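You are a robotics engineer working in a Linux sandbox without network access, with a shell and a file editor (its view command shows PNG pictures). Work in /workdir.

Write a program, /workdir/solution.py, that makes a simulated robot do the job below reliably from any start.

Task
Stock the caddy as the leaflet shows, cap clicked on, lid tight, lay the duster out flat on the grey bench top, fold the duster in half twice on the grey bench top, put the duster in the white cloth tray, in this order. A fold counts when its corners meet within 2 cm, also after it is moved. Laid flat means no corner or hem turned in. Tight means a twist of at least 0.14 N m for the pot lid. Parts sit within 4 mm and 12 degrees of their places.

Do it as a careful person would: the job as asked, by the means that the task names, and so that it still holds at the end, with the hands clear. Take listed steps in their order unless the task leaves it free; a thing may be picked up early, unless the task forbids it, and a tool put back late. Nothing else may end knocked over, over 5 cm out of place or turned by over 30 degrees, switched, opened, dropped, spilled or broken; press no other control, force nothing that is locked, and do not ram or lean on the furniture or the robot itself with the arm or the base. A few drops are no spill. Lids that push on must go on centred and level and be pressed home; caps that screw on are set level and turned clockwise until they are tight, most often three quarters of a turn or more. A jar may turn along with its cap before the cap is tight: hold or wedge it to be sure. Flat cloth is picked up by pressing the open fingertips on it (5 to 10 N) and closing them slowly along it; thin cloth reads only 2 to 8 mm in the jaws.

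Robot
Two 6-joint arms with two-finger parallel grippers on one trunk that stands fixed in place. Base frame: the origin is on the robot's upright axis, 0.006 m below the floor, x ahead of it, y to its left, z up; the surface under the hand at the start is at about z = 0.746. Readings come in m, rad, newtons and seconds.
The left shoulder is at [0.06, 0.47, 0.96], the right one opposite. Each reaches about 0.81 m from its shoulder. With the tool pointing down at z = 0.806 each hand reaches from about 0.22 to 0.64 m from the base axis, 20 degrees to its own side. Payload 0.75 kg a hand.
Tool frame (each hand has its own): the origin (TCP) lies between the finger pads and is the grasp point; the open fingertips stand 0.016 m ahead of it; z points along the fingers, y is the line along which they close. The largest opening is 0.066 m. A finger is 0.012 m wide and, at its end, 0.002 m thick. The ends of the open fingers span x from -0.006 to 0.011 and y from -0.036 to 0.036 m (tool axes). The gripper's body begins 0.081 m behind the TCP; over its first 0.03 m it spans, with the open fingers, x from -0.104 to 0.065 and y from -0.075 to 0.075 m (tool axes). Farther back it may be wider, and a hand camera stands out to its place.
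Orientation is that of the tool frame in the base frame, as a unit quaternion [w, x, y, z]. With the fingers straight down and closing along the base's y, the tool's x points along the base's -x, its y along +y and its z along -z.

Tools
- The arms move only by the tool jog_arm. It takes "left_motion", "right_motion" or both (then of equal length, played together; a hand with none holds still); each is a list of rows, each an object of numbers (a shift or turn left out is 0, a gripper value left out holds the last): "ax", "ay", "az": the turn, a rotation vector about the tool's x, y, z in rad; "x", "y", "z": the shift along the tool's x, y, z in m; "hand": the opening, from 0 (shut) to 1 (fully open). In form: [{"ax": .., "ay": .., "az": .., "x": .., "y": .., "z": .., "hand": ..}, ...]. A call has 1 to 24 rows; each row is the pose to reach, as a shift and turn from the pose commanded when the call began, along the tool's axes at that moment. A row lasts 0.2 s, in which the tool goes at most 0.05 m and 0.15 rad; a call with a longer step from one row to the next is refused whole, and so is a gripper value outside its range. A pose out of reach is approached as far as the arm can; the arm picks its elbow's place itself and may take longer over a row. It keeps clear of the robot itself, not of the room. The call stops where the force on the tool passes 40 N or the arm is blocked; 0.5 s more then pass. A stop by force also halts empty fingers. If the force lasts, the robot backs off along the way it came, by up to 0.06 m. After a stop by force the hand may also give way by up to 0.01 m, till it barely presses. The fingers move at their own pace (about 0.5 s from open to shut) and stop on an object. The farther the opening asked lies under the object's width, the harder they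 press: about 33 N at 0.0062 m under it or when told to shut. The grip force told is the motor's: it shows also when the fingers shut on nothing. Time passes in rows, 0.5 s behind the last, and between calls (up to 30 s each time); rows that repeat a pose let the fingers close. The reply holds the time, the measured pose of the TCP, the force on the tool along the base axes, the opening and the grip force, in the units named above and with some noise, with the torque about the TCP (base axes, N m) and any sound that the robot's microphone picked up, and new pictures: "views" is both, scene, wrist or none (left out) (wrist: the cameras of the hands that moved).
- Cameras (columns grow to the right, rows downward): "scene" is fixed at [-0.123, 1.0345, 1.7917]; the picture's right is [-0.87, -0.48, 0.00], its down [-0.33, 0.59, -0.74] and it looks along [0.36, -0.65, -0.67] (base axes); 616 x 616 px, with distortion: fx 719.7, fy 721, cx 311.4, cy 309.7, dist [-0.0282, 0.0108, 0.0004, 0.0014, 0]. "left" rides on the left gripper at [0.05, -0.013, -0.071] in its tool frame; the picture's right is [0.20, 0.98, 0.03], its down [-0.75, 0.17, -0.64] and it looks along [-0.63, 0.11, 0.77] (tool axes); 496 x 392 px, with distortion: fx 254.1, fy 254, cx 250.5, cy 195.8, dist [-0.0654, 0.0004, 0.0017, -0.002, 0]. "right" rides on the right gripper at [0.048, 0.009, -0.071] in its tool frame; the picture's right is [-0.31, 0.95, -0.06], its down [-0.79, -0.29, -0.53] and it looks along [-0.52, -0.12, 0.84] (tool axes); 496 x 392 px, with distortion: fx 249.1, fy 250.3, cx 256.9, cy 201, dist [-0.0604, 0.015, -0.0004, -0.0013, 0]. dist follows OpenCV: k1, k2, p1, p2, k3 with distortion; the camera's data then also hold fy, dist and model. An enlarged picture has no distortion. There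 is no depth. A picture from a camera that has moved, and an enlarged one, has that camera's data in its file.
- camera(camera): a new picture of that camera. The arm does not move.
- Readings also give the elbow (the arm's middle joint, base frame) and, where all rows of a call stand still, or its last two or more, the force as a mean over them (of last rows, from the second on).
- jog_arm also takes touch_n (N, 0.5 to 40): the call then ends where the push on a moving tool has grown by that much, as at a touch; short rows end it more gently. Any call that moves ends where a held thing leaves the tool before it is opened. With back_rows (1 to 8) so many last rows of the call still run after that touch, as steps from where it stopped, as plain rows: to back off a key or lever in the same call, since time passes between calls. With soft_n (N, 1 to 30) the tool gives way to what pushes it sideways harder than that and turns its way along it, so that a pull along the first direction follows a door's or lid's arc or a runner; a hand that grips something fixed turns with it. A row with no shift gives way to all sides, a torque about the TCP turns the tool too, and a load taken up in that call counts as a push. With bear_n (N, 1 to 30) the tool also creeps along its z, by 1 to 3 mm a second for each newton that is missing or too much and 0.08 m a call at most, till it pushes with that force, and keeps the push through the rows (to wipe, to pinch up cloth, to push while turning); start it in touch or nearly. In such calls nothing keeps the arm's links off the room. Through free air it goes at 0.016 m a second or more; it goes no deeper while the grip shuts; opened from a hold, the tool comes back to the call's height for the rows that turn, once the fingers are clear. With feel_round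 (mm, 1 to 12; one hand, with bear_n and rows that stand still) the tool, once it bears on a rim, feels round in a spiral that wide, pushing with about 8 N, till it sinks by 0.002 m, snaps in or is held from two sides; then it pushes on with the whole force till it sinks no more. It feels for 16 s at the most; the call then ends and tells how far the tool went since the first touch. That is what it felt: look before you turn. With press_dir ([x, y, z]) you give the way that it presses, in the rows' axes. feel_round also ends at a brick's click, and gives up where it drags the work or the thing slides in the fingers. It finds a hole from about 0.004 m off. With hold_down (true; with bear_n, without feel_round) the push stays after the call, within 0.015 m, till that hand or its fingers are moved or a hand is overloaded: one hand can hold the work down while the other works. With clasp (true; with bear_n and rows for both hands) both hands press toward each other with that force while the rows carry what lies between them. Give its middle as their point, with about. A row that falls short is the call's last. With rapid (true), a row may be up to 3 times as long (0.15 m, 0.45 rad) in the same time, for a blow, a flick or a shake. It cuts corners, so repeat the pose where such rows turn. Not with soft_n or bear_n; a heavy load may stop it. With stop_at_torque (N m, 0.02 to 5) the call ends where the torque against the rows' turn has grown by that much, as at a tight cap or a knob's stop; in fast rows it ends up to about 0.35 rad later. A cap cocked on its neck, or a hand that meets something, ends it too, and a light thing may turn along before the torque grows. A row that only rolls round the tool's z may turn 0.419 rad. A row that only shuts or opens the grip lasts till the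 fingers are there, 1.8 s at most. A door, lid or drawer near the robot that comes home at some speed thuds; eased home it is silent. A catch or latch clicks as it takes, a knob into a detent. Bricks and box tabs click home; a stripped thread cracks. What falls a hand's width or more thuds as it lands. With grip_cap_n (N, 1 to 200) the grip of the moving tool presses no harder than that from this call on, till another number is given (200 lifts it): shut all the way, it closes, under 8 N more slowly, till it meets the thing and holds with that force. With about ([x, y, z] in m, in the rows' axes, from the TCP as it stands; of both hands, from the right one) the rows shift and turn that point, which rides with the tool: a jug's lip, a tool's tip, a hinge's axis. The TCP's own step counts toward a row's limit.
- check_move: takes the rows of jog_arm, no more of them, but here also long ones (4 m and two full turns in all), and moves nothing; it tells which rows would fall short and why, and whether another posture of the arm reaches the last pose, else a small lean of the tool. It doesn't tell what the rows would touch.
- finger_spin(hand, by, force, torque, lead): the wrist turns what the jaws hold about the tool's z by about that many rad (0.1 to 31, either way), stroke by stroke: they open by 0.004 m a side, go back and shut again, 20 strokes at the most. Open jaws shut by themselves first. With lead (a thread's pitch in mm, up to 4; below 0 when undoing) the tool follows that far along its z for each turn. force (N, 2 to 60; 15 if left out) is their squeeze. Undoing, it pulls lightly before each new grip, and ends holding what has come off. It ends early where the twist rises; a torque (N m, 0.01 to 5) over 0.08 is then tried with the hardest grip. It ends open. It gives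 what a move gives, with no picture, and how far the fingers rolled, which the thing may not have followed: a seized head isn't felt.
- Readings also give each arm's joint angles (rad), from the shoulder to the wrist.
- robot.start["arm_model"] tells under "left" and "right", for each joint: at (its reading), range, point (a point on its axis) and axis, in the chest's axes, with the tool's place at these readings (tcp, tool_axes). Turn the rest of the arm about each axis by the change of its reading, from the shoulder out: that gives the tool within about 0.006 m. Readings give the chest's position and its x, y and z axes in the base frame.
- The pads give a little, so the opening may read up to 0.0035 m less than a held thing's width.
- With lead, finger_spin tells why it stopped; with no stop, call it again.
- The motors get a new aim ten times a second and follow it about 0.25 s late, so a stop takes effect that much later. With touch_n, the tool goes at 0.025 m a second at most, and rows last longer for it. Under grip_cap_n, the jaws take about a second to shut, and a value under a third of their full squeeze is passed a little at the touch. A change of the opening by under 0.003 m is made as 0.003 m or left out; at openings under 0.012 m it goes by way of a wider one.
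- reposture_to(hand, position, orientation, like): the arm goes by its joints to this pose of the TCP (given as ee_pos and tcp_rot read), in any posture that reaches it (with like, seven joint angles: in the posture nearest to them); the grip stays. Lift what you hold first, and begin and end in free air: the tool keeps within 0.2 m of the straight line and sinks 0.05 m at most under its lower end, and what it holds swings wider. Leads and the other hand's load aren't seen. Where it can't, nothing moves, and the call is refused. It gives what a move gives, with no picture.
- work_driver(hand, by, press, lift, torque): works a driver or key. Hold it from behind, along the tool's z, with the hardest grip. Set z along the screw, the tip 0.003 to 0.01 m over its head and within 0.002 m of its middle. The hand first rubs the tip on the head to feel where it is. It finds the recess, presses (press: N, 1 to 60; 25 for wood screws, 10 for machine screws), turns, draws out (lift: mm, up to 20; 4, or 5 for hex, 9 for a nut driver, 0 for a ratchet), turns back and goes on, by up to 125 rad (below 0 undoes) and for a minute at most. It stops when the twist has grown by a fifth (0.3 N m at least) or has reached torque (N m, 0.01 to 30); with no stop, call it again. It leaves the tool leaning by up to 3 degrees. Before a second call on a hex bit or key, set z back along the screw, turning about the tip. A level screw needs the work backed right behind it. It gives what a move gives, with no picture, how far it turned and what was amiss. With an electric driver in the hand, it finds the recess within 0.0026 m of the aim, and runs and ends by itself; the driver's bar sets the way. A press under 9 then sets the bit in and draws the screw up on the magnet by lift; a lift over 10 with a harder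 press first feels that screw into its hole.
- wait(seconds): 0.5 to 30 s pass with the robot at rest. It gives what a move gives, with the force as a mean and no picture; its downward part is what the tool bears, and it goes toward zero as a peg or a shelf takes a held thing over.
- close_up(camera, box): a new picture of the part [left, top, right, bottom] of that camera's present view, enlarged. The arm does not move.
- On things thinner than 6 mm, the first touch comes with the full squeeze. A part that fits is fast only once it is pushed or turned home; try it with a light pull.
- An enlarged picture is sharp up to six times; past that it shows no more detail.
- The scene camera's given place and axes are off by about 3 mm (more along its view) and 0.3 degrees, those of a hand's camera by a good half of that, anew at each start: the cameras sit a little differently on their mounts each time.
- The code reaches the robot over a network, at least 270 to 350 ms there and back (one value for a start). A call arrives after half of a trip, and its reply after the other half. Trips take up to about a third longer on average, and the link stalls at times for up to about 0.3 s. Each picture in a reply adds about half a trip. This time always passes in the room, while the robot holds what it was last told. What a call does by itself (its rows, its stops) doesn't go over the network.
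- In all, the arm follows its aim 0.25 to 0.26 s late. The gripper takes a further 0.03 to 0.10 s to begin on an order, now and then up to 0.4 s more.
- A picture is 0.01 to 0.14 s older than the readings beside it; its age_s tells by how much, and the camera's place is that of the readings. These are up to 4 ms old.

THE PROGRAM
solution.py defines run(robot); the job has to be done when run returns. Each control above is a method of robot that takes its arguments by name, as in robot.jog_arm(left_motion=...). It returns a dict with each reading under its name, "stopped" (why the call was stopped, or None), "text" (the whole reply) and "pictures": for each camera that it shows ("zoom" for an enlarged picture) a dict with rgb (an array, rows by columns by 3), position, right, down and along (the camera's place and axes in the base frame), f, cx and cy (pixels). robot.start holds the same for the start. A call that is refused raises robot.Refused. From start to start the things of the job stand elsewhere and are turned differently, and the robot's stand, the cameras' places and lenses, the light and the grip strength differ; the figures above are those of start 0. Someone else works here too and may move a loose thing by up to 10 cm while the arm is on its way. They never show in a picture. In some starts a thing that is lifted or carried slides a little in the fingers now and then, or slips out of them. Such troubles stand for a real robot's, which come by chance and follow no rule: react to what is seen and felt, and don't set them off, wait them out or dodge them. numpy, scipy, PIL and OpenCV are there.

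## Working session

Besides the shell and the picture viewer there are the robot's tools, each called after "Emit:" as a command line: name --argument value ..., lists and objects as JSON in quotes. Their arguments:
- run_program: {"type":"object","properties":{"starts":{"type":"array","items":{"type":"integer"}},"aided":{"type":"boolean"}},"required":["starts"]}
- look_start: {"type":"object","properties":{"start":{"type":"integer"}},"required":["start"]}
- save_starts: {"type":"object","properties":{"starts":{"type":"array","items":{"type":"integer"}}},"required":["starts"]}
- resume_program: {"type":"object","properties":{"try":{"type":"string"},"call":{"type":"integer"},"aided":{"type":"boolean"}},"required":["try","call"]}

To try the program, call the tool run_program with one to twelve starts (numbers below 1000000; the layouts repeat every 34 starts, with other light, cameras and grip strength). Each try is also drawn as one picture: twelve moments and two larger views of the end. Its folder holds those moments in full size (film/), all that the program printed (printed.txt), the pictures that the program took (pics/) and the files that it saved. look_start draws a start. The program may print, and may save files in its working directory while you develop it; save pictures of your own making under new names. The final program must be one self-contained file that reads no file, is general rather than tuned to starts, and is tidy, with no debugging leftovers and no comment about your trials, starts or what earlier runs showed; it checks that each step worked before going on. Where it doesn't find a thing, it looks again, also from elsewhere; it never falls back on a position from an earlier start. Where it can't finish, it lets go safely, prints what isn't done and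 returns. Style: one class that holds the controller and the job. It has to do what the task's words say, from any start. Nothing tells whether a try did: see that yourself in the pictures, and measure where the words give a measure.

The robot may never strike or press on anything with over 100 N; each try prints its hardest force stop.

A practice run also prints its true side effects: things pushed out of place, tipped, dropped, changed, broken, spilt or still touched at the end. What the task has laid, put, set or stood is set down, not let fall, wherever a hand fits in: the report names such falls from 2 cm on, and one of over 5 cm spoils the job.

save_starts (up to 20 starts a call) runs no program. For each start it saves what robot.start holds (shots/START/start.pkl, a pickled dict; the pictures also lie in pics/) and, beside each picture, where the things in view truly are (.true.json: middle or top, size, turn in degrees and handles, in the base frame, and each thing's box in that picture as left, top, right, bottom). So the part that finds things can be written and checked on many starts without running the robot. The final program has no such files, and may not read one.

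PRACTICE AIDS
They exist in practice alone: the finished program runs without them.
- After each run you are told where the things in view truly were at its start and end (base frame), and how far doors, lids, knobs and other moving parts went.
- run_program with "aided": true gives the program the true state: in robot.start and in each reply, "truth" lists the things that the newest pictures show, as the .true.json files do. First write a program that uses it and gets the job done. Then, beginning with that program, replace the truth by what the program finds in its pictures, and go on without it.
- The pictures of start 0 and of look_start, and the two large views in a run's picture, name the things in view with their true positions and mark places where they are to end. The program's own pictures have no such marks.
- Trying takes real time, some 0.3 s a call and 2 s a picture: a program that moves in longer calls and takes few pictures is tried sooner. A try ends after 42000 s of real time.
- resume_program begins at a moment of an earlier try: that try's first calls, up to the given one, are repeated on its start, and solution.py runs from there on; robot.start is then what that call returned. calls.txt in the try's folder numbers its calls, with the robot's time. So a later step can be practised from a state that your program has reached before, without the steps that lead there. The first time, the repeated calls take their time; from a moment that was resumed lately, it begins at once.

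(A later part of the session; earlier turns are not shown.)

```bash
cd /workdir && cat > tmp/s.sh <<'E'
#!/bin/bash
# s.sh RUN FROM_REGEX COUNT EXCLUDE
echo "== $1"; sed -e "s/('vs truth', /(/" -e 's/  */ /g' -e 's/(the readings are.*//' -e 's/; the commanded pose is now the measured one//' /workdir/runs/$1/notes.txt | awk "/$2/{p=1} /Traceback/{p=0} p" | grep -vE "${4:-zzz}" | head -$3 | cut -c1-${5:-140}
E
chmod +x tmp/s.sh; tmp/s.sh 027_start15 "MARK brush" 26 " rest "; tmp/s.sh 027_start11 "MARK lid" 32 "track.*True"; tmp/s.sh 027_start14 "closed left cap" 9; tmp/s.sh 027_start16 "closed left lid" 26 "track.*True"
```

```text
== 027_start15
[319 584.0] MARK brush real 484 cpu 26
[319 584.0] grip rod [-2.5 0. 48. ] [-1. 0. -0.]
[321 588.9] sight rod 0.6563 ([3.5, -2.6, -2.2], 115.0, 90)
[324 594.2] pick rod [ 0.99 -0.58 0.7 ] lean 0.0537 play 0.016 room 0.5028
[325 596.1] closed right rod 0.013
[326 598.5] >> jog_arm stopped in row 6 (right hand): the held thing left the tool | 
[326 598.5] FAILED stock ('rod',) stopped in row 6 (right hand): the held thing left the tool
[334 612.7] bar rod 0.6246 ([4.1, -3.5, -3.6], 12.0, 90)
[334 612.7] grip rod [ 1. 0. 48.] [-1. 0. -0.]
[336 622.0] sight rod 0.6541 ([3.5, -2.4, -1.8], 12.0, 90)
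[339 627.4] >> jog_arm stopped in row 3 (right hand): the force on the tool passed its limit at 55 N 
[339 627.4] FAILED stock ('rod',) stopped in row 3 (right hand): the force on the tool passed its limit at 55 N 
[343 635.2] grip rod [ 1. 0. 48.] [-1. 0. -0.]
[345 637.2] sight rod 0.6487 ([3.5, -2.5, -1.3], 12.0, 90)
[348 642.5] >> jog_arm stopped in row 3 (right hand): the force on the tool passed its limit at 52 N 
[348 642.5] FAILED stock ('rod',) stopped in row 3 (right hand): the force on the tool passed its limit at 52 N 
[352 650.2] grip rod [-4. 0. 48.] [ 1. 0. -0.]
[354 652.4] sight rod 0.6576 ([3.7, -2.3, -1.9], 12.0, 90)
[354 652.4] FAILED stock ('rod',) the rod can't be taken this way
[359 661.4] grip rod [ 0.98 0. 47.78] [-0.98 0. -0.22]
[362 668.6] sight rod 0.6383 ([4.1, -1.9, -2.8], 12.0, 90)
[365 674.0] >> jog_arm stopped in row 3 (right hand): the force on the tool passed its limit at 41 N 
[365 674.0] FAILED stock ('rod',) stopped in row 3 (right hand): the force on the tool passed its limit at 41 N 
== 027_start11
[171 274.5] MARK lid real 219 cpu 17
[171 274.5] stroke 20 0.0
[180 297.1] twist 7.0 0.0 0.03 [ 4.3 -1.8 5.4] [-0.04, -0.09, 0.03] 0.0461 27.1
[184 305.3] REL [(43.0, 0, 0.805), (14.0, 0, 0.778), (-86.0, 0, 0.76)]
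[190 319.0] twist 12.0 0.0 0.04 [ 9.1 -3.4 8.3] [0.03, -0.06, 0.04] 0.0451 26.7
[194 327.1] REL [(-65.0, 0, 0.804), (13.0, 0, 0.778), (-86.0, 0, 0.76)]
[200 341.9] twist 12.0 0.0 0.06 [ 9. -5.4 10.1] [0.07, 0.01, 0.06] 0.0456 27.5
[204 350.1] REL [(-175.0, 0, 0.803), (13.0, 0, 0.778), (-87.0, 0, 0.76)]
[210 365.7] twist 12.0 0.0 0.1 [ 9.2 -4.8 8.1] [0.08, 0.08, 0.1] 0.0461 27.1
[214 373.9] REL [(76.0, 0, 0.802), (11.0, 0, 0.778), (-87.0, 0, 0.76)]
[220 388.6] twist 12.0 0.0 0.12 [ 9. -4.2 10.5] [0.05, 0.11, 0.12] 0.0454 27.1
[224 396.8] REL [(-32.0, 0, 0.802), (-88.0, 0, 0.778), (-87.0, 0, 0.76)]
[230 410.2] twist 2.0 0.19 0.05 [-9.8 4. 2.4] [-0.06, -0.04, 0.05] 0.0459 27.2
[234 416.6] REL [(-82.0, 0, 0.802), (-134.0, 0, 0.778), (-88.0, 0, 0.76)]
[240 429.8] twist 2.0 0.21 0.06 [-9.2 3.6 2.7] [-0.08, -0.08, 0.06] 0.0461 26.3
[244 436.2] REL [(-130.0, 0, 0.802), (-175.0, 0, 0.778), (-88.0, 0, 0.76)]
[250 448.3] >> jog_arm stopped in row 10 (left hand): the torque grew by the amount asked | 
[250 448.3] twist 2.0 0.23 0.24 [ 5.7 -2. 4.7] [0.34, 0.12, 0.0] 0.0452 26.8
[254 453.9] REL [(-147.0, 0, 0.802), (169.0, 0, 0.778), (-88.0, 0, 0.76)]
[260 467.5] twist 2.0 -0.23 0.46 [ 8.6 -5.2 1.1] [-0.26, 0.23, 0.46] 0.0462 27.4
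[264 474.7] REL [(167.0, 0, 0.802), (123.0, 0, 0.778), (-120.0, 0, 0.76)]
[264 474.7] track [0.05] False [0.34 1.51 0. ] ([-25.6, -3.5, 0.0], -120.0, 0)
[264 474.7] track [0.09] False [-2.09 4.02 0. ] ([-28.1, -1.0, 0.0], -120.0, 0)
[264 474.7] FAILED tighten_lid () the caddy is not where it was
[268 482.3] stroke 20 0.0
[270 484.8] track [0.04] False [ 1.34 0.33 -0. ] ([-24.6, -4.7, -0.0], -120.0, 0)
[270 484.8] track [0.1] False [-0.74 4.16 -0. ] ([-26.7, -0.8, -0.0], -120.0, 0)
[270 484.8] FAILED tighten_lid () the caddy is not where it was
== 027_start14
[134 232.2] closed left cap 0.0333
[139 240.9] track [0.05] False [-0.34 0.16 -0. ] ([-0.1, -0.0, -0.0], -97.0, 0)
[139 240.9] track [0.05] False [-0.42 0.2 -0. ] ([-0.2, -0.0, -0.0], -97.0, 0)
[139 240.9] FAILED stock ('cap',) the caddy is not where it was
[145 249.8] search_caddy [0.74] True [0.57 0.27 0.75]
[146 249.8] search_caddy [0.72] True [0.57 0.27 0.75]
[147 249.8] search_caddy [0.13] False [0.51 0.3 0.78]
[148 249.8] search_caddy [0.69] True [0.57 0.27 0.75]
[153 258.9] track [0.05] False [ 0.1 -0.38 -0. ] ([0.1, -0.4, -0.0], -97.0, 0)
== 027_start16
[148 254.2] closed left lid 0.0458
[153 263.2] load lid polish 0.6512 [-0.32 -0.4 0.32]
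[153 263.2] fit [0.93 0.92] [-0.2 -0.13 0.1 ] [ 0.33 -0.25 0. ] ([-0.1, 0.5, 0.1], 4.0, 0)
[155 267.5] over [-0.24 -0.38 1.81] [ 0.37 1. 0.79 0.24 1.06 -0.74]
[156 269.1] down [-0.91 0.02 -4.96] [-0.9 0.9 0.4]
[157 270.6] sink [ 0.46 -0.19 0.2 ] [-7.1 2.4 2.7]
[160 273.6] seat lid 0.5724 [ 1.04 -1.47 0.63] 2.0064 ([-0.1, 0.7, -0.3], 4.0, 0)
[160 273.6] MARK lid real 207 cpu 14
[160 273.6] stroke 10 0.45
[168 288.3] twist 7.0 0.0 0.08 [-7.3 2.1 21.8] [0.01, 0.24, 0.08] 0.0449 33.1
[172 294.9] REL [(-45.0, 0, 0.799), (130.0, 0, 0.772), (-84.0, 0, 0.754)]
[175 299.9] RESYNC left [ 1.21 -10.4 16.72 -4.37 -6. -27.06]
[178 306.5] twist 12.0 0.0 0.03 [-3.5 0.6 22.5] [0.1, -0.16, 0.03] 0.0454 32.8
[181 313.1] RESYNC left [-4.33 43.56 3.89 -0.79 12.92 30.61]
[182 313.1] REL [(-95.0, 0, 0.798), (129.0, 0, 0.772), (-84.0, 0, 0.754)]
[185 318.3] RESYNC left [ 2.94 -28.54 12.62 3.82 -13.27 -29.33]
[188 324.7] twist 12.0 0.0 0.06 [-9.3 2.2 26.9] [0.11, -0.28, 0.06] 0.0451 33.3
[192 331.3] REL [(-143.0, 0, 0.798), (130.0, 0, 0.772), (-84.0, 0, 0.754)]
[198 342.4] twist 12.0 0.0 0.08 [-7.6 1.6 25.8] [0.05, -0.14, 0.08] 0.0439 33.0
[202 349.1] REL [(167.0, 0, 0.797), (128.0, 0, 0.772), (-84.0, 0, 0.754)]
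[206 356.2] FAILED tighten_lid () the jaws missed the lid
[210 362.6] stroke 10 0.45
[216 371.3] FAILED tighten_lid () the jaws missed the lid
```

```bash
cd /workdir && python tmp/show.py 3 440 027_start15:f321,f336 027_start14:f139 027_start11:254,264 027_start16:202; python tmp/lg.py 027_start16 left 193 206;python tmp/lg.py 027_start11 left 255 263; python tmp/lg.py 027_start15 right 336 339; python - <<'E'
import pickle
for r,ns in (('027_start16',(206,216)),('027_start15',(325,326))):
  for l in pickle.load(open(f'runs/{r}/log.pkl','rb')):
    if l['n'] in ns: print({k:v for k,v in l['reply'].items() if 'gr' in k})
E
```

```text
193 3 [641.4 216.8 830. ] yaw -29 q [ 0.43  0.83  1.11  0.03  0.73 -0.07] q-aim [-4 30 -4 -1 28 26] [2.2, -0.1, 1.4] 0.0582
194 3 [643.5 214.1 823.6] yaw -29 q [ 0.43  0.85  1.12  0.04  0.69 -0.08] q-aim [-4 19 -2 -4 22 27] [-1.1, 0.6, 4.4] 0.0582
195 3 [646.6 213.9 823.1] yaw -31 q [ 0.43  0.85  1.12  0.03  0.67 -0.09] q-aim [-2  4 -2 -9 11 16] [-0.4, 1.0, 12.0] 0.0582
196 1 [646.8 212.7 823. ] yaw -31 q [ 0.43  0.85  1.11  0.04  0.67 -0.11] q-aim [-3  7 -8  2 14 -1] [-5.1, 2.4, 12.3] 0.0439
197 4 [646.7 213.  822.8] yaw -31 q [ 0.43  0.85  1.11  0.04  0.68 -0.11] q-aim [  3 -36 -29  -5 -28 -13] [7.7, -4.1, 26.5] 0.0439
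198 10 [643.7 209.6 820.5] yaw -80 q [ 0.32  1.06  0.72  0.44  1.14 -1.18] q-aim [  5 -41  11  26 -20  25] [-7.6, 1.6, 25.8] 0.0439
199 3 [644.5 209.3 820.7] yaw -80 q [ 0.32  1.07  0.7   0.43  1.16 -1.18] q-aim [ 4 -2  5 23  6 23] [-9.6, 3.2, 16.1] 0.0439
200 1 [640.8 217.  800. ] yaw -80 q [ 0.31  1.09  0.71  0.41  1.16 -1.18] q-aim [ 0 24 15  2  3 21] [-2.6, 1.5, 0.6] 0.058
201 15 [638.3 216.7 841.9] yaw -29 q [ 0.42  0.82  1.08  0.04  0.8  -0.07] q-aim [-5 61 -4  5 20 13] [5.9, -3.1, -1.9] 0.058
203 4 [641.6 214.8 831.1] yaw -29 q [ 0.43  0.83  1.11  0.04  0.72 -0.07] q-aim [-5 28 -5  8 25 24] [1.5, -1.0, 2.3] 0.058
204 4 [644.2 214.1 823.2] yaw -30 q [ 0.43  0.85  1.12  0.04  0.69 -0.09] q-aim [-4 19 -3  6 15 12] [2.1, -1.0, 5.9] 0.058
205 3 [646.  213.8 823. ] yaw -30 q [ 0.43  0.85  1.12  0.03  0.67 -0.09] q-aim [-3  5 -5 -1  9  2] [-0.4, 0.5, 13.0] 0.058
206 1 [640.7 199.2 823.6] yaw -30 q [ 0.45  0.85  1.11  0.05  0.67 -0.07] q-aim [18  6 -8 15  6 14] [-2.6, -0.6, 12.5] 0.0
255 5 [582.  232.6 835.7] yaw 4 q [ 0.43  0.96  0.77 -0.03  1.43  0.47] q-aim [ -2 -22  18  -1 -18   5] [-1.8, 1.3, 1.0] 0.0583
256 4 [581.3 231.2 821.3] yaw 4 q [ 0.43  0.98  0.78 -0.02  1.41  0.46] q-aim [  2 -21  13  -5 -17   4] [1.0, -1.0, 1.9] 0.0583
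257 3 [580.4 234.  812.6] yaw 4 q [ 0.43  0.99  0.78 -0.03  1.4   0.46] q-aim [  1 -16  12  -3 -13   1] [-6.4, 3.0, 0.7] 0.0583
258 1 [580.  233.3 812.5] yaw 4 q [ 0.43  0.99  0.78 -0.03  1.4   0.46] q-aim [  2 -16  12   0 -13   1] [-5.0, 2.0, 1.3] 0.0461
259 4 [559.8 223.7 823. ] yaw 4 q [ 0.52  1.19  0.38 -0.21  1.8   0.52] q-aim [  7 -23  30   9 -30   9] [-4.8, 1.9, -0.3] 0.0461
260 18 [572.3 221.3 817.4] yaw -41 q [ 0.53  0.91  0.94 -0.26  1.27 -0.16] q-aim [ 1  7 -1 -1 -8 61] [8.6, -5.2, 1.1] 0.0462
261 3 [579.5 228.5 818.9] yaw -42 q [ 0.43  0.99  0.78 -0.02  1.41 -0.34] q-aim [  4 -23  24 -11 -16  -2] [-11.1, 6.0, 2.4] 0.0461
262 1 [579.4 228.9 818.9] yaw -42 q [ 0.43  0.99  0.78 -0.02  1.41 -0.34] q-aim [  3 -23  24  -8 -14  -2] [-4.9, 2.0, -0.8] 0.0581
263 14 [579.  232.5 861.8] yaw 4 q [ 0.43  0.95  0.71 -0.02  1.52  0.46] q-aim [  3   6  23  -1 -19  -5] [9.5, -3.8, -1.2] 0.0581
337 3 [ 377.2 -413.5  801.5] yaw -78 q [0.18 0.28 2.17 0.01 0.74 1.55] q-aim [ -3 -11  -4   8   4  -9] [1.2, -0.8, 2.0] 0.0277
338 4 [ 378.3 -413.1  785. ] yaw -79 q [0.18 0.33 2.17 0.01 0.69 1.55] q-aim [ -2 -27  -7  -6  20   2] [-4.5, -1.4, 24.0] 0.0295
339 3 [ 379.9 -413.   785.5] yaw -79 q [0.17 0.32 2.17 0.02 0.68 1.55] q-aim [0 0 0 0 0 0] [0.7, -0.1, 5.0] 0.0304
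{'left_grip_width': 0.0, 'left_grasp_force': 25.5, 'right_grip_width': 0.0659, 'right_grasp_force': 0.1}
{'left_grip_width': 0.0, 'left_grasp_force': 24.5, 'right_grip_width': 0.0659, 'right_grasp_force': 0.0}
{'left_grip_width': 0.0231, 'left_grasp_force': 0.1, 'right_grip_width': 0.013, 'right_grasp_force': 20.7}
{'left_grip_width': 0.0231, 'left_grasp_force': 0.1, 'right_grip_width': 0.0, 'right_grasp_force': 17.0}
```

View /workdir/tmp/o.png

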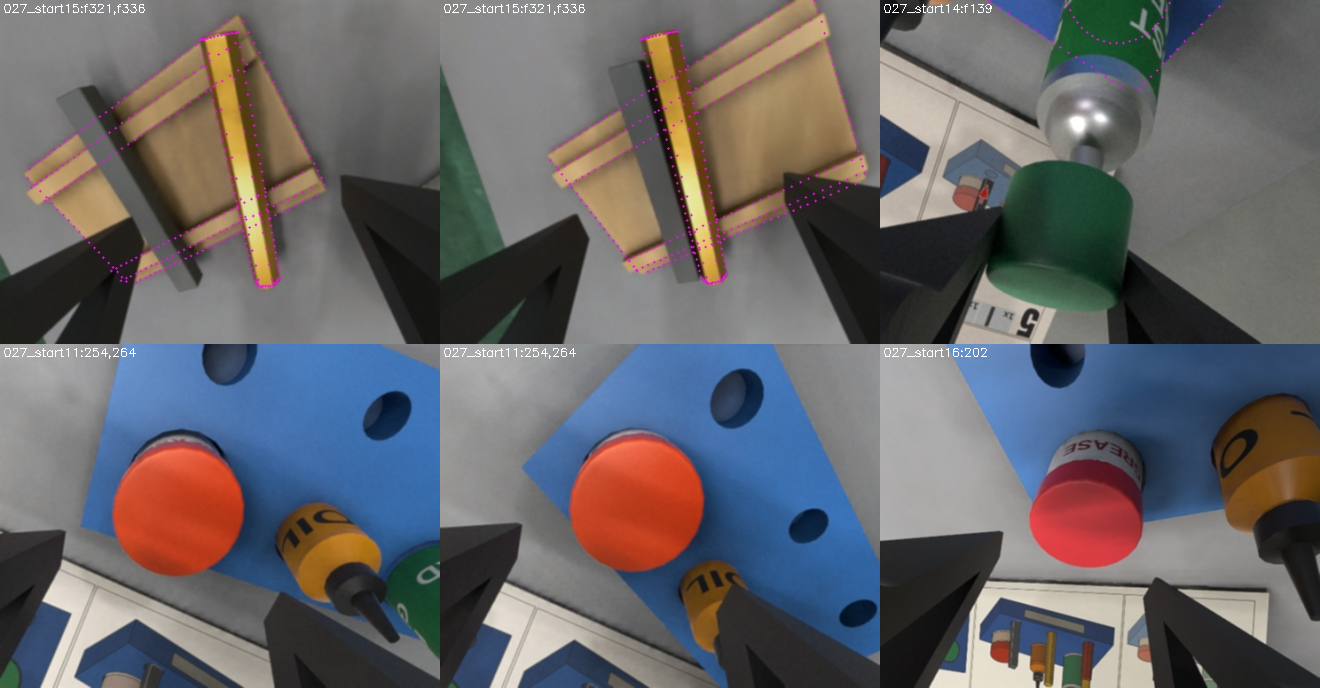

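```bash
cd /workdir && cat > tmp/e1.py <<'E'
from dev.ed import *
F='10_head.py'
sub(F,'import itertools\n','import functools\nimport itertools\n')
put(F,'hand_points','''
@functools.lru_cache(maxsize=None)
def hand_points(width):
    """Points on the hand's surface, in tool axes, at this opening."""
    sections = np.array([(-0.06, -0.026, 0.027, 0.007, 0.028), (-0.04, -0.026, 0.027, 0.007, 0.026),
                         (-0.02, -0.017, 0.016, 0.004, 0.019), (-0.003, -0.009, 0.012, 0.0, 0.01),
                         (0.007, -0.005, 0.01, 0.0, 0.005), (TIP, 0.0, 0.007, 0.0, 0.002)])
    half = []
    for z in np.arange(TIP, -0.06, -0.0065):
        back, front, inner, outer = (np.interp(z, sections[:, 0], column) for column in sections.T[1:])
        half += [(x, width / 2 + outer, z) for x in np.linspace(back, front, int((front - back) / 0.008) + 2)]
        half += [(x, width / 2 + y, z) for x in (back, front) for y in (inner, (inner + outer) / 2)]
    half += itertools.product((-0.022, 0.0, 0.022), (0.0, 0.025, 0.05, 0.076), (-0.073, -0.098))
    half += itertools.product((0.045, 0.064), (0.0, 0.027), (-0.072, -0.09))
    half += [(x, y, z) for y in (0.0, 0.025) for x, z in
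             [(-0.04, -0.086), (-0.07, -0.112), (-0.09, -0.103), (-0.106, -0.096), (-0.116, -0.118),
              (-0.075, -0.137), (-0.035, -0.17), (0.03, -0.17)]]
    return np.vstack([half, np.array(half) * [1, -1, 1]])
''')
sub(F,'''        radius = RADIUS[name] - (name == "oil") * 0.009 * ramp(z, 0.062, 0.082)''','''        radius = RADIUS[name] + 0.001 * (name in BARS)
        if name == "oil":
            radius = np.interp(z, (0.06, 0.072, 0.081, 0.084), (radius, 0.009, 0.009, 0.005))''')
F='30_control.py'
sub(F,'''            if length(self.tool(hand)[:3, 3] - goal[:3, 3] + gap * way) > 0.018:''','''            miss = goal[:3, 3] - gap * way - self.tool(hand)[:3, 3]
            if length(miss) > 0.018 or (miss @ way > 0.005 and -self.force(hand) @ way > 8):''')
F='40_look.py'
sub(F,'def caddy_fits(view, frame, share):','def caddy_fits(view, frame, share, least=0.1):')
sub(F,'share > max(0.1, 0.6','share > max(least, 0.6')
F='60_stock.py'
put(F,'track_caddy','''
    def track_caddy(self, view):
        """Correct the caddy's place by a hand's close view, or failing that by the scene camera."""
        for view in itertools.chain([view], map(self.look, ["scene"], [self.caddy_corners(margin=0.04)])):
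            for reach, angle in [(0.005, 0.0), (0.014, 0.0), (0.014, -0.15), (0.014, -0.3)]:
                guess = hinge(about_z(angle), self.seat("pot")[:3, 3]) @ self.place["caddy"]
                frame, shares, _ = fit_pose([view], caddy_outline, guess, np.array([0, 0, 5, 1, 1, 0]) * reach,
                                            np.geomspace(reach, 0.001, 6))
                self.note('track', shares, self.caddy_fits(view, frame, shares[0], 8 * reach), (frame - self.place["caddy"])[:3, 3] * 1000, self.miss("caddy", frame))  #D
                if self.caddy_fits(view, frame, shares[0], 8 * reach):
                    return self.move_caddy(frame)
            self.draw(view, caddy_outline, frame, 'track')  #D
        self.lost["caddy"] = self.place["caddy"][:3, 3]
        raise RuntimeError("the caddy is not where it was")
''')
sub(F,'''        for play, pushed in ((0.016, ()), (0.01, ()), (0.007, tuple(BARS))):''','''        for play in (0.016, 0.01, 0.007):''')
sub(F,'(name, *pushed))]','(name,))]')
sub(F,'''        self.lost[name] = self.extent(name, self.place.pop(name)).mean(0)
        raise RuntimeError(f"the {name} can't be taken")
''','''        middle, across = self.extent(name).mean(0), unit(np.cross(self.place[name][:3, 2], UP))
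        self.drag(name, 0.03 * max((across, -across), key=lambda way: min(
            self.bench_margin(middle + 0.02 * way) - 0.03,
            *(distance_to(other, frame, middle + 0.02 * way) for other, frame in self.place.items() if other != name))))
''')
sub(F,'''        raise RuntimeError(f"the {name} is out of reach")
''','''        place = self.place[name][:3, 3]
        self.drag(name, 0.04 * unit(flat(SHOULDER[self.nearer_hand(place)] - place)))
''')
sub(F,'''    def fetch_bar(''','''    def drag(self, name, way):
        """Draw a low thing that can't be taken along the bench, with the fingertips on its top."""
        corners = self.extent(name)
        top = corners.mean(0) + (RADIUS[name] * UP if name in BARS else HEIGHT[name] / 2 * UP + 0.004 * unit(way))
        hand = self.nearer_hand(top)
        tool = self.within_reach(hand, pointing_down(bearing(top - SHOULDER[hand])), top)
        if top[2] > self.level + 0.05 or joint_room(self.posture(hand, tool)) < -0.07:
            raise RuntimeError(f"the {name} is out of reach")
        self.travel(hand, self.posture(hand, shifted(tool, 0.04 * UP)), 0.0)
        self.approach(hand, tool, (0.015, 0.004))
        self.lost[name] = self.place.pop(name)[:3, 3] * UP + flat(top) + way
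        path = [self.posture(hand, shifted(tool, part * way)) for part in np.r_[0, 0, np.linspace(0, 1, 10)]]
        self.play({hand: self.lead(hand, path) + self.strain(hand, path[0], 3.5)})
        self.note('dragged', name, (self.tool(hand) - tool)[:3, 3] * 1000, self.force(hand), np.arccos(-tool[2, 2]))  #D
        self.slide(hand, shifted(tool, way + 0.05 * UP))

    def fetch_bar(''')
put(F,'tighten_lid','''
    def tighten_lid(self):
        """Run the lid down its thread, then turn it against the wedged pot till it resists."""
        hand, tilt, firm = self.stocker, 0.19, 0
        stroke = inverse(pose(np.eye(3), self.seat("lid")[:3, 3])) @ self.lid_stroke(hand)
        self.note('stroke', len(stroke), np.arccos(-stroke[0][2, 2]))  #D

        def here(tools):
            return [shifted(tool, self.seat("lid")[:3, 3]) for tool in tools]

        self.travel(hand, self.posture(hand, shifted(here(stroke)[0], 0.05 * UP)), 0.058)
        self.track_caddy(self.look(hand, self.extent("pot", margin=0.035)))
        while self.lid_turn < 9.0:
            self.twist(hand, here(stroke), 12.0 if self.lid_turn else 7.0)
            self.lid_turn += 0.1 * (len(stroke) - 1)
        ways = [(side, [between(stroke[i], stroke[i + 3], part) for part in np.linspace(0, 1, 10)])
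                for side in (-1, 1) for i in range(len(stroke) - 3)]
        side, stroke = max(ways, key=lambda way: min(
            min(joint_room(q), 0.2) + 20 * min(self.clearance(hand, q, 0.046, ("lid", "pot")), 0.012) - 0.03 * way[0]
            for q in self.wedged(hand, here(way[1][::3]), 0.26 * way[0])))
        self.slide(hand, shifted(here(stroke)[0], 0.05 * UP))
        for _ in range(14):
            before = self.place["caddy"]
            felt = self.twist(hand, here(stroke), 6.0, side * tilt)
            dragged = before[:3, 1] @ self.place["caddy"][:3, 0] < -0.07
            firm += int(felt > 0.21) + int(felt > 0.34) + int(dragged)
            if firm >= 2:
                return
            tilt = min(tilt + 0.02 * (felt <= 0.21 and not dragged), 0.32)
        raise RuntimeError("the lid doesn't get tight")
''')
sub(F,'''        return stroke[max(0, len(stroke) // 2 - 10):][:20]''','''        if len(stroke) < 4:
            raise RuntimeError("there is no room to turn the lid")
        return stroke[max(0, len(stroke) // 2 - 10):][:20]''')
sub(F,'options.append((min(len(stroke), 16) - 10 * lean','options.append((min(len(stroke), 16) + 9 * (len(stroke) > 4) - 10 * lean')
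sub('30_control.py','        self.mishaps = 0\n','        self.mishaps = 0\n        self.lid_turn = 0.0\n')
sub('/workdir/dev/harness.py',"self.__dict__.setdefault('mishaps', 0);","self.__dict__.setdefault('mishaps', 0); self.__dict__.setdefault('lid_turn', 0);")
F='90_job.py'
sub(F,'''        if "caddy" in self.lost:
            self.refind_caddy()
            del self.lost["caddy"]
''','')
sub(F,'''flat(tips) + (self.level + 0.17) * UP))
''','''flat(tips) + (self.level + 0.17) * UP))
        if "caddy" in self.lost:
            self.refind_caddy()
            del self.lost["caddy"]
''')
sub(F,'''[bar for bar in BARS if bar not in self.place],''','''[bar for bar in BARS if bar not in self.seated],''')
E
./py tmp/e1.py; python build.py tmp/y1.py; python -c "import solution"
```

```text
(no output)
```

Emit:
run_program --starts '[15,11,14,16,9,17,19,20]' --aided true

```text
start 15: the program ran to its end; ended at 816 s after 436 calls; force stops 0; side effects: none; picture: runs/028_start15/film.png
truly, at the start (base frame, m): care caddy middle [0.642, 0.257, 0.763], turned -103.0 degrees; spray can middle [0.347, -0.102, 0.798], turned -150.0 degrees; grease pot middle [0.572, 0.125, 0.774], turned -113.0 degrees; oil bottle middle [0.55, 0.414, 0.798], turned 157.0 degrees; wire brush middle [0.317, -0.426, 0.767], turned 135.0 degrees; brass rod middle [0.422, -0.409, 0.766], turned 136.0 degrees; polishing stone middle [0.372, -0.419, 0.766], turned 161.0 degrees; can cap middle [0.41, 0.219, 0.761], turned 9.0 degrees; pot lid middle [0.45, 0.11, 0.754], turned -49.0 degrees; duster middle [0.561, -0.129, 0.764], its own corners [[0.488, -0.042, 0.749], [0.457, -0.16, 0.749], [0.616, -0.148, 0.749], [0.622, -0.029, 0.749]], 30% lying open; grey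 bench top top [0.622, -0.092, 0.748], turned -91.0 degrees; white cloth tray top [0.633, -0.419, 0.752], turned -135.0 degrees; tool rest middle [0.382, -0.415, 0.754], turned -61.0 degrees; cloth tray middle [0.633, -0.419, 0.76], turned -135.0 degrees
truly, at the end (base frame, m): care caddy middle [0.633, 0.26, 0.763], turned -108.0 degrees; spray can middle [0.669, 0.316, 0.805], turned -104.0 degrees; grease pot middle [0.633, 0.198, 0.781], turned 141.0 degrees; oil bottle middle [0.652, 0.259, 0.805], turned -156.0 degrees; wire brush middle [0.621, 0.329, 0.81], turned 116.0 degrees; brass rod middle [0.605, 0.273, 0.81], turned 73.0 degrees; polishing stone middle [0.588, 0.213, 0.805], turned -18.0 degrees; can cap middle [0.669, 0.316, 0.849], turned 59.0 degrees; pot lid middle [0.633, 0.198, 0.804], turned 128.0 degrees; duster middle [0.561, -0.129, 0.764], its own corners [[0.488, -0.042, 0.749], [0.457, -0.16, 0.749], [0.616, -0.148, 0.749], [0.622, -0.029, 0.749]], 30% lying open; grey bench top top [0.622, -0.092, 0.748], turned -91.0 degrees; white cloth tray top [0.633, -0.419, 0.752], turned -135.0 degrees; tool rest middle [0.381, -0.414, 0.754], turned -61.0 degrees; cloth tray middle [0.633, -0.419, 0.76], turned -135.0 degrees

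start 11: the program ran to its end; ended at 750 s after 401 calls; force stops 0; side effects: none; picture: runs/028_start11/film.png
truly, at the start (base frame, m): care caddy middle [0.56, 0.292, 0.76], turned -86.0 degrees; spray can middle [0.35, 0.332, 0.796], turned -1.0 degrees; grease pot middle [0.4, 0.181, 0.771], turned -61.0 degrees; oil bottle middle [0.41, 0.07, 0.795], turned 102.0 degrees; wire brush middle [0.35, -0.285, 0.764], turned 117.0 degrees; brass rod middle [0.291, -0.304, 0.763], turned 100.0 degrees; polishing stone middle [0.239, -0.301, 0.751], turned 7.0 degrees; can cap middle [0.433, 0.276, 0.758], turned 25.0 degrees; pot lid middle [0.555, 0.141, 0.751], turned 148.0 degrees; duster middle [0.428, -0.028, 0.764], its own corners [[0.34, 0.032, 0.746], [0.33, -0.066, 0.752], [0.518, -0.013, 0.746], [0.427, 0.072, 0.78]], 30% lying open; grey bench top top [0.553, -0.052, 0.745], turned -96.0 degrees; white cloth tray top [0.491, -0.425, 0.749], turned -117.0 degrees; tool rest middle [0.32, -0.263, 0.751], turned -57.0 degrees; cloth tray middle [0.491, -0.425, 0.757], turned -117.0 degrees
truly, at the end (base frame, m): care caddy middle [0.557, 0.291, 0.76], turned -90.0 degrees; spray can middle [0.574, 0.355, 0.802], turned 14.0 degrees; grease pot middle [0.576, 0.232, 0.778], turned -133.0 degrees; oil bottle middle [0.575, 0.297, 0.802], turned 94.0 degrees; wire brush middle [0.526, 0.354, 0.808], turned 35.0 degrees; brass rod middle [0.528, 0.295, 0.807], turned 69.0 degrees; polishing stone middle [0.239, -0.301, 0.751], turned 7.0 degrees; can cap middle [0.574, 0.355, 0.846], turned 36.0 degrees; pot lid middle [0.576, 0.232, 0.802], turned -105.0 degrees; duster middle [0.428, -0.028, 0.764], its own corners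 [[0.34, 0.032, 0.746], [0.33, -0.066, 0.752], [0.518, -0.013, 0.746], [0.404, 0.081, 0.748]], 30% lying open; grey bench top top [0.553, -0.052, 0.745], turned -96.0 degrees; white cloth tray top [0.502, -0.43, 0.749], turned -118.0 degrees; leaflet middle [0.745, 0.256, 0.878], turned -95.0 degrees; tool rest middle [0.32, -0.264, 0.751], turned -57.0 degrees; cloth tray middle [0.502, -0.43, 0.757], turned -118.0 degrees
Traceback (most recent call last):
  File "solution.py", line 1957, in run
    try: experiment(job)
         ~~~~~~~~~~^^^^^
  File "solution.py", line 1964, in experiment
    j.achieve(j.stock,n,tries=5);j.mark(n)
    ~~~~~~~~~^^^^^^^^^^^^^^^^^^^
  File "solution.py", line 1859, in achieve
    raise RuntimeError(trouble)
RuntimeError: the stone was not found

start 14: the program ran to its end; ended at 771 s after 402 calls; force stops 0; side effects: none; picture: runs/028_start14/film.png
truly, at the start (base frame, m): care caddy middle [0.581, 0.273, 0.763], turned -97.0 degrees; spray can middle [0.356, 0.102, 0.799], turned -79.0 degrees; grease pot middle [0.338, -0.071, 0.774], turned 130.0 degrees; oil bottle middle [0.474, 0.053, 0.798], turned -22.0 degrees; wire brush middle [0.389, -0.425, 0.767], turned -35.0 degrees; brass rod middle [0.346, -0.43, 0.766], turned 9.0 degrees; polishing stone middle [0.288, -0.43, 0.754], turned 7.0 degrees; can cap middle [0.611, 0.073, 0.762], turned 124.0 degrees; pot lid middle [0.312, 0.173, 0.755], turned -107.0 degrees; duster middle [0.503, -0.111, 0.768], its own corners [[0.41, -0.066, 0.749], [0.437, -0.172, 0.763], [0.566, -0.103, 0.749], [0.547, 0.01, 0.756]], 24% lying open; grey bench top top [0.6, -0.11, 0.748], turned -89.0 degrees; white cloth tray top [0.623, -0.374, 0.752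], turned -115.0 degrees; tool rest middle [0.37, -0.411, 0.754], turned -35.0 degrees; cloth tray middle [0.623, -0.374, 0.761], turned -115.0 degrees
truly, at the end (base frame, m): care caddy middle [0.567, 0.272, 0.763], turned -106.0 degrees; spray can middle [0.602, 0.327, 0.806], turned -55.0 degrees; grease pot middle [0.569, 0.211, 0.781], turned 104.0 degrees; oil bottle middle [0.586, 0.272, 0.805], turned 78.0 degrees; wire brush middle [0.553, 0.341, 0.811], turned 73.0 degrees; brass rod middle [0.539, 0.283, 0.81], turned 63.0 degrees; polishing stone middle [0.52, 0.225, 0.805], turned -15.0 degrees; can cap middle [0.602, 0.327, 0.849], turned 158.0 degrees; pot lid middle [0.569, 0.211, 0.805], turned 36.0 degrees; duster middle [0.503, -0.111, 0.768], its own corners [[0.41, -0.066, 0.749], [0.437, -0.172, 0.763], [0.566, -0.103, 0.749], [0.547, 0.01, 0.756]], 24% lying open; grey bench top top [0.6, -0.11, 0.748], turned -89.0 degrees; white cloth tray top [0.623, -0.374, 0.752], turned -115.0 degrees; tool rest middle [0.37, -0.411, 0.754], turned -35.0 degrees; cloth tray middle [0.623, -0.374, 0.761], turned -115.0 degrees; leaflet middle [0.794, 0.174, 0.881], turned -96.0 degrees

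start 16: the program ran to its end; ended at 866 s after 475 calls; force stops 0; side effects: none; picture: runs/028_start16/film.png
truly, at the start (base frame, m): care caddy middle [0.611, 0.265, 0.754], turned -85.0 degrees; spray can middle [0.369, 0.165, 0.789], turned -49.0 degrees; grease pot middle [0.324, 0.369, 0.765], turned -95.0 degrees; oil bottle middle [0.648, 0.015, 0.789], turned -157.0 degrees; wire brush middle [0.375, -0.389, 0.758], turned 75.0 degrees; brass rod middle [0.33, -0.384, 0.756], turned 86.0 degrees; polishing stone middle [0.286, -0.372, 0.745], turned 17.0 degrees; can cap middle [0.451, 0.19, 0.752], turned 90.0 degrees; pot lid middle [0.369, -0.041, 0.745], turned 7.0 degrees; duster middle [0.521, -0.077, 0.756], its own corners [[0.454, -0.002, 0.739], [0.435, -0.113, 0.751], [0.572, -0.096, 0.739], [0.566, 0.034, 0.739]], 30% lying open; grey bench top top [0.604, -0.064, 0.739], turned -93.0 degrees; white cloth tray top [0.648, -0.294, 0.743], turned -120.0 degrees; tool rest middle [0.386, -0.355, 0.745], turned -94.0 degrees
truly, at the end (base frame, m): care caddy middle [0.61, 0.265, 0.754], turned -86.0 degrees; spray can middle [0.623, 0.33, 0.796], turned -24.0 degrees; grease pot middle [0.633, 0.209, 0.772], turned -16.0 degrees; oil bottle middle [0.628, 0.272, 0.796], turned -81.0 degrees; wire brush middle [0.575, 0.326, 0.801], turned 130.0 degrees; brass rod middle [0.579, 0.267, 0.801], turned 1.0 degrees; polishing stone middle [0.581, 0.204, 0.796], turned 95.0 degrees; can cap middle [0.623, 0.33, 0.84], turned 103.0 degrees; pot lid middle [0.633, 0.209, 0.795], turned 136.0 degrees; duster middle [0.521, -0.077, 0.756], its own corners [[0.454, -0.002, 0.739], [0.435, -0.113, 0.751], [0.572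, -0.096, 0.739], [0.566, 0.034, 0.739]], 30% lying open; grey bench top top [0.604, -0.064, 0.739], turned -93.0 degrees; white cloth tray top [0.648, -0.294, 0.743], turned -120.0 degrees; tool rest middle [0.386, -0.355, 0.745], turned -95.0 degrees; cloth tray middle [0.648, -0.294, 0.751], turned -120.0 degrees

start 9: the program ran to its end; ended at 309 s after 183 calls; force stops 0; side effects: none; picture: runs/028_start9/film.png
truly, at the start (base frame, m): care caddy middle [0.521, 0.258, 0.761], turned -4.0 degrees; spray can middle [0.484, 0.066, 0.797], turned -88.0 degrees; grease pot middle [0.336, 0.164, 0.772], turned 148.0 degrees; oil bottle middle [0.539, 0.04, 0.796], turned -92.0 degrees; wire brush middle [0.405, -0.427, 0.761], turned 24.0 degrees; brass rod middle [0.363, -0.414, 0.764], turned 25.0 degrees; polishing stone middle [0.322, -0.398, 0.759], turned 24.0 degrees; can cap middle [0.669, -0.025, 0.76], turned -101.0 degrees; pot lid middle [0.436, -0.032, 0.753], turned -84.0 degrees; duster middle [0.523, -0.225, 0.764], its own corners [[0.453, -0.154, 0.747], [0.449, -0.283, 0.748], [0.601, -0.238, 0.747], [0.62, -0.137, 0.761]], 28% lying open; grey bench top top [0.616, -0.187, 0.746], turned -89.0 degrees; white cloth tray top [0.609, -0.498, 0.75], turned -108.0 degrees; tool rest middle [0.382, -0.383, 0.752], turned -156.0 degrees; cloth tray middle [0.609, -0.498, 0.759], turned -108.0 degrees
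truly, at the end (base frame, m): care caddy middle [0.52, 0.259, 0.761], turned -3.0 degrees; spray can middle [0.456, 0.281, 0.804], turned -70.0 degrees; grease pot middle [0.579, 0.272, 0.779], turned 178.0 degrees; oil bottle middle [0.515, 0.276, 0.803], turned 172.0 degrees; wire brush middle [0.405, -0.427, 0.761], turned 24.0 degrees; brass rod middle [0.363, -0.414, 0.764], turned 25.0 degrees; polishing stone middle [0.322, -0.398, 0.759], turned 24.0 degrees; can cap middle [0.669, -0.025, 0.76], turned -101.0 degrees; pot lid middle [0.436, -0.032, 0.753], turned -84.0 degrees; duster middle [0.523, -0.225, 0.764], its own corners [[0.453, -0.154, 0.747], [0.449, -0.283, 0.748], [0.601, -0.238, 0.747], [0.62, -0.137, 0.761]], 28% lying open; grey bench top top [0.616, -0.187, 0.746], turned -89.0 degrees; white cloth tray top [0.609, -0.498, 0.75], turned -108.0 degrees; tool rest middle [0.382, -0.383, 0.752], turned -156.0 degrees; leaflet middle [0.842, 0.12, 0.879], turned -90.0 degrees; cloth tray middle [0.609, -0.498, 0.759], turned -108.0 degrees
Traceback (most recent call last):
  File "solution.py", line 1957, in run
    try: experiment(job)
         ~~~~~~~~~~^^^^^
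  File "solution.py", line 1964, in experiment
    j.achieve(j.stock,n,tries=5);j.mark(n)
    ~~~~~~~~~^^^^^^^^^^^^^^^^^^^
  File "solution.py", line 1859, in achieve
    raise RuntimeError(trouble)
RuntimeError: the cap is out of reach

start 17: the program ran to its end; ended at 669 s after 364 calls; force stops 0; side effects: none; picture: runs/028_start17/film.png
truly, at the start (base frame, m): care caddy middle [0.447, 0.421, 0.752], turned -176.0 degrees; spray can middle [0.344, 0.3, 0.787], turned -62.0 degrees; grease pot middle [0.417, 0.064, 0.763], turned -90.0 degrees; oil bottle middle [0.582, 0.212, 0.787], turned -16.0 degrees; wire brush middle [0.379, -0.407, 0.75], turned -100.0 degrees; brass rod middle [0.337, -0.397, 0.753], turned -137.0 degrees; polishing stone middle [0.29, -0.384, 0.749], turned -136.0 degrees; can cap middle [0.518, 0.177, 0.75], turned -3.0 degrees; pot lid middle [0.34, -0.014, 0.743], turned 128.0 degrees; duster middle [0.508, -0.099, 0.755], its own corners [[0.42, -0.053, 0.737], [0.438, -0.172, 0.737], [0.585, -0.078, 0.737], [0.544, 0.025, 0.737]], 28% lying open; grey bench top top [0.559, -0.054, 0.737], turned -87.0 degrees; white cloth tray top [0.609, -0.384, 0.741], turned -95.0 degrees; cloth tray middle [0.609, -0.384, 0.749], turned -95.0 degrees; tool rest middle [0.337, -0.456, 0.743], turned -137.0 degrees
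truly, at the end (base frame, m): care caddy middle [0.447, 0.422, 0.752], turned -177.0 degrees; spray can middle [0.511, 0.407, 0.794], turned -41.0 degrees; grease pot middle [0.389, 0.399, 0.77], turned 146.0 degrees; oil bottle middle [0.453, 0.404, 0.794], turned 2.0 degrees; wire brush middle [0.509, 0.456, 0.799], turned -177.0 degrees; brass rod middle [0.45, 0.453, 0.799], turned 21.0 degrees; polishing stone middle [0.386, 0.45, 0.794], turned 93.0 degrees; can cap middle [0.511, 0.407, 0.838], turned 19.0 degrees; pot lid middle [0.389, 0.399, 0.793], turned -70.0 degrees; duster middle [0.508, -0.099, 0.755], its own corners [[0.42, -0.053, 0.737], [0.438, -0.172, 0.737], [0.585, -0.078, 0.737], [0.544, 0.025, 0.737]], 28% lying open; grey bench top top [0.559, -0.054, 0.737], turned -87.0 degrees; tool rest middle [0.337, -0.456, 0.743], turned -137.0 degrees; cloth tray middle [0.609, -0.384, 0.749], turned -95.0 degrees

start 19: the program ran to its end; ended at 748 s after 392 calls; force stops 0; side effects: none; picture: runs/028_start19/film.png
truly, at the start (base frame, m): care caddy middle [0.579, 0.294, 0.762], turned -71.0 degrees; spray can middle [0.299, 0.215, 0.798], turned -45.0 degrees; grease pot middle [0.338, 0.314, 0.773], turned -128.0 degrees; oil bottle middle [0.577, 0.492, 0.798], turned 111.0 degrees; wire brush middle [0.404, -0.386, 0.766], turned 33.0 degrees; brass rod middle [0.361, -0.372, 0.765], turned 29.0 degrees; polishing stone middle [0.318, -0.353, 0.753], turned 72.0 degrees; can cap middle [0.446, 0.224, 0.761], turned 164.0 degrees; pot lid middle [0.349, -0.005, 0.754], turned 118.0 degrees; duster middle [0.55, 0.009, 0.764], its own corners [[0.466, 0.067, 0.748], [0.468, -0.051, 0.761], [0.632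, 0.004, 0.748], [0.581, 0.129, 0.748]], 29% lying open; grey bench top top [0.595, -0.015, 0.747], turned -87.0 degrees; white cloth tray top [0.597, -0.369, 0.751], turned -88.0 degrees; tool rest middle [0.397, -0.374, 0.753], turned -147.0 degrees
truly, at the end (base frame, m): care caddy middle [0.576, 0.293, 0.762], turned -72.0 degrees; spray can middle [0.573, 0.359, 0.805], turned -3.0 degrees; grease pot middle [0.611, 0.243, 0.78], turned -155.0 degrees; oil bottle middle [0.592, 0.304, 0.805], turned 47.0 degrees; wire brush middle [0.525, 0.345, 0.81], turned 153.0 degrees; brass rod middle [0.545, 0.287, 0.809], turned -46.0 degrees; polishing stone middle [0.565, 0.228, 0.804], turned 107.0 degrees; can cap middle [0.573, 0.359, 0.848], turned -179.0 degrees; pot lid middle [0.611, 0.243, 0.804], turned -110.0 degrees; duster middle [0.55, 0.009, 0.764], its own corners [[0.466, 0.067, 0.748], [0.468, -0.051, 0.761], [0.632, 0.004, 0.748], [0.581, 0.129, 0.748]], 29% lying open; grey bench top top [0.595, -0.015, 0.747], turned -87.0 degrees; white cloth tray top [0.597, -0.369, 0.751], turned -88.0 degrees; tool rest middle [0.393, -0.373, 0.753], turned -146.0 degrees; cloth tray middle [0.597, -0.369, 0.76], turned -88.0 degrees; leaflet middle [0.783, 0.284, 0.88], turned -87.0 degrees

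start 20: the program ran to its end; ended at 721 s after 379 calls; force stops 0; side effects: none; picture: runs/028_start20/film.png
truly, at the start (base frame, m): care caddy middle [0.555, 0.209, 0.759], turned -123.0 degrees; spray can middle [0.676, 0.177, 0.795], turned -117.0 degrees; grease pot middle [0.374, 0.145, 0.77], turned -87.0 degrees; oil bottle middle [0.368, 0.09, 0.795], turned 127.0 degrees; wire brush middle [0.381, -0.367, 0.763], turned 174.0 degrees; brass rod middle [0.345, -0.329, 0.762], turned -101.0 degrees; polishing stone middle [0.285, -0.338, 0.762], turned -114.0 degrees; can cap middle [0.505, 0.406, 0.758], turned 17.0 degrees; pot lid middle [0.368, 0.003, 0.751], turned 5.0 degrees; duster middle [0.534, -0.004, 0.764], its own corners [[0.478, 0.069, 0.745], [0.436, -0.03, 0.747], [0.598, -0.017, 0.745], [0.593, 0.099, 0.745]], 25% lying open; grey bench top top [0.593, -0.059, 0.744], turned -94.0 degrees; white cloth tray top [0.538, -0.338, 0.748], turned -98.0 degrees; tool rest middle [0.331, -0.34, 0.75], turned -94.0 degrees; cloth tray middle [0.538, -0.338, 0.757], turned -98.0 degrees
truly, at the end (base frame, m): care caddy middle [0.55, 0.211, 0.759], turned -127.0 degrees; spray can middle [0.601, 0.251, 0.802], turned -95.0 degrees; grease pot middle [0.531, 0.153, 0.777], turned 142.0 degrees; oil bottle middle [0.566, 0.204, 0.802], turned -139.0 degrees; wire brush middle [0.563, 0.281, 0.807], turned -24.0 degrees; brass rod middle [0.528, 0.232, 0.806], turned -55.0 degrees; polishing stone middle [0.489, 0.184, 0.801], turned 53.0 degrees; can cap middle [0.601, 0.251, 0.845], turned -1.0 degrees; pot lid middle [0.531, 0.153, 0.801], turned 154.0 degrees; duster middle [0.534, -0.004, 0.764], its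 own corners [[0.478, 0.069, 0.745], [0.436, -0.03, 0.747], [0.598, -0.017, 0.745], [0.593, 0.099, 0.745]], 25% lying open; grey bench top top [0.593, -0.059, 0.744], turned -94.0 degrees; white cloth tray top [0.538, -0.338, 0.748], turned -98.0 degrees; tool rest middle [0.331, -0.34, 0.75], turned -94.0 degrees; cloth tray middle [0.538, -0.338, 0.757], turned -98.0 degrees
```

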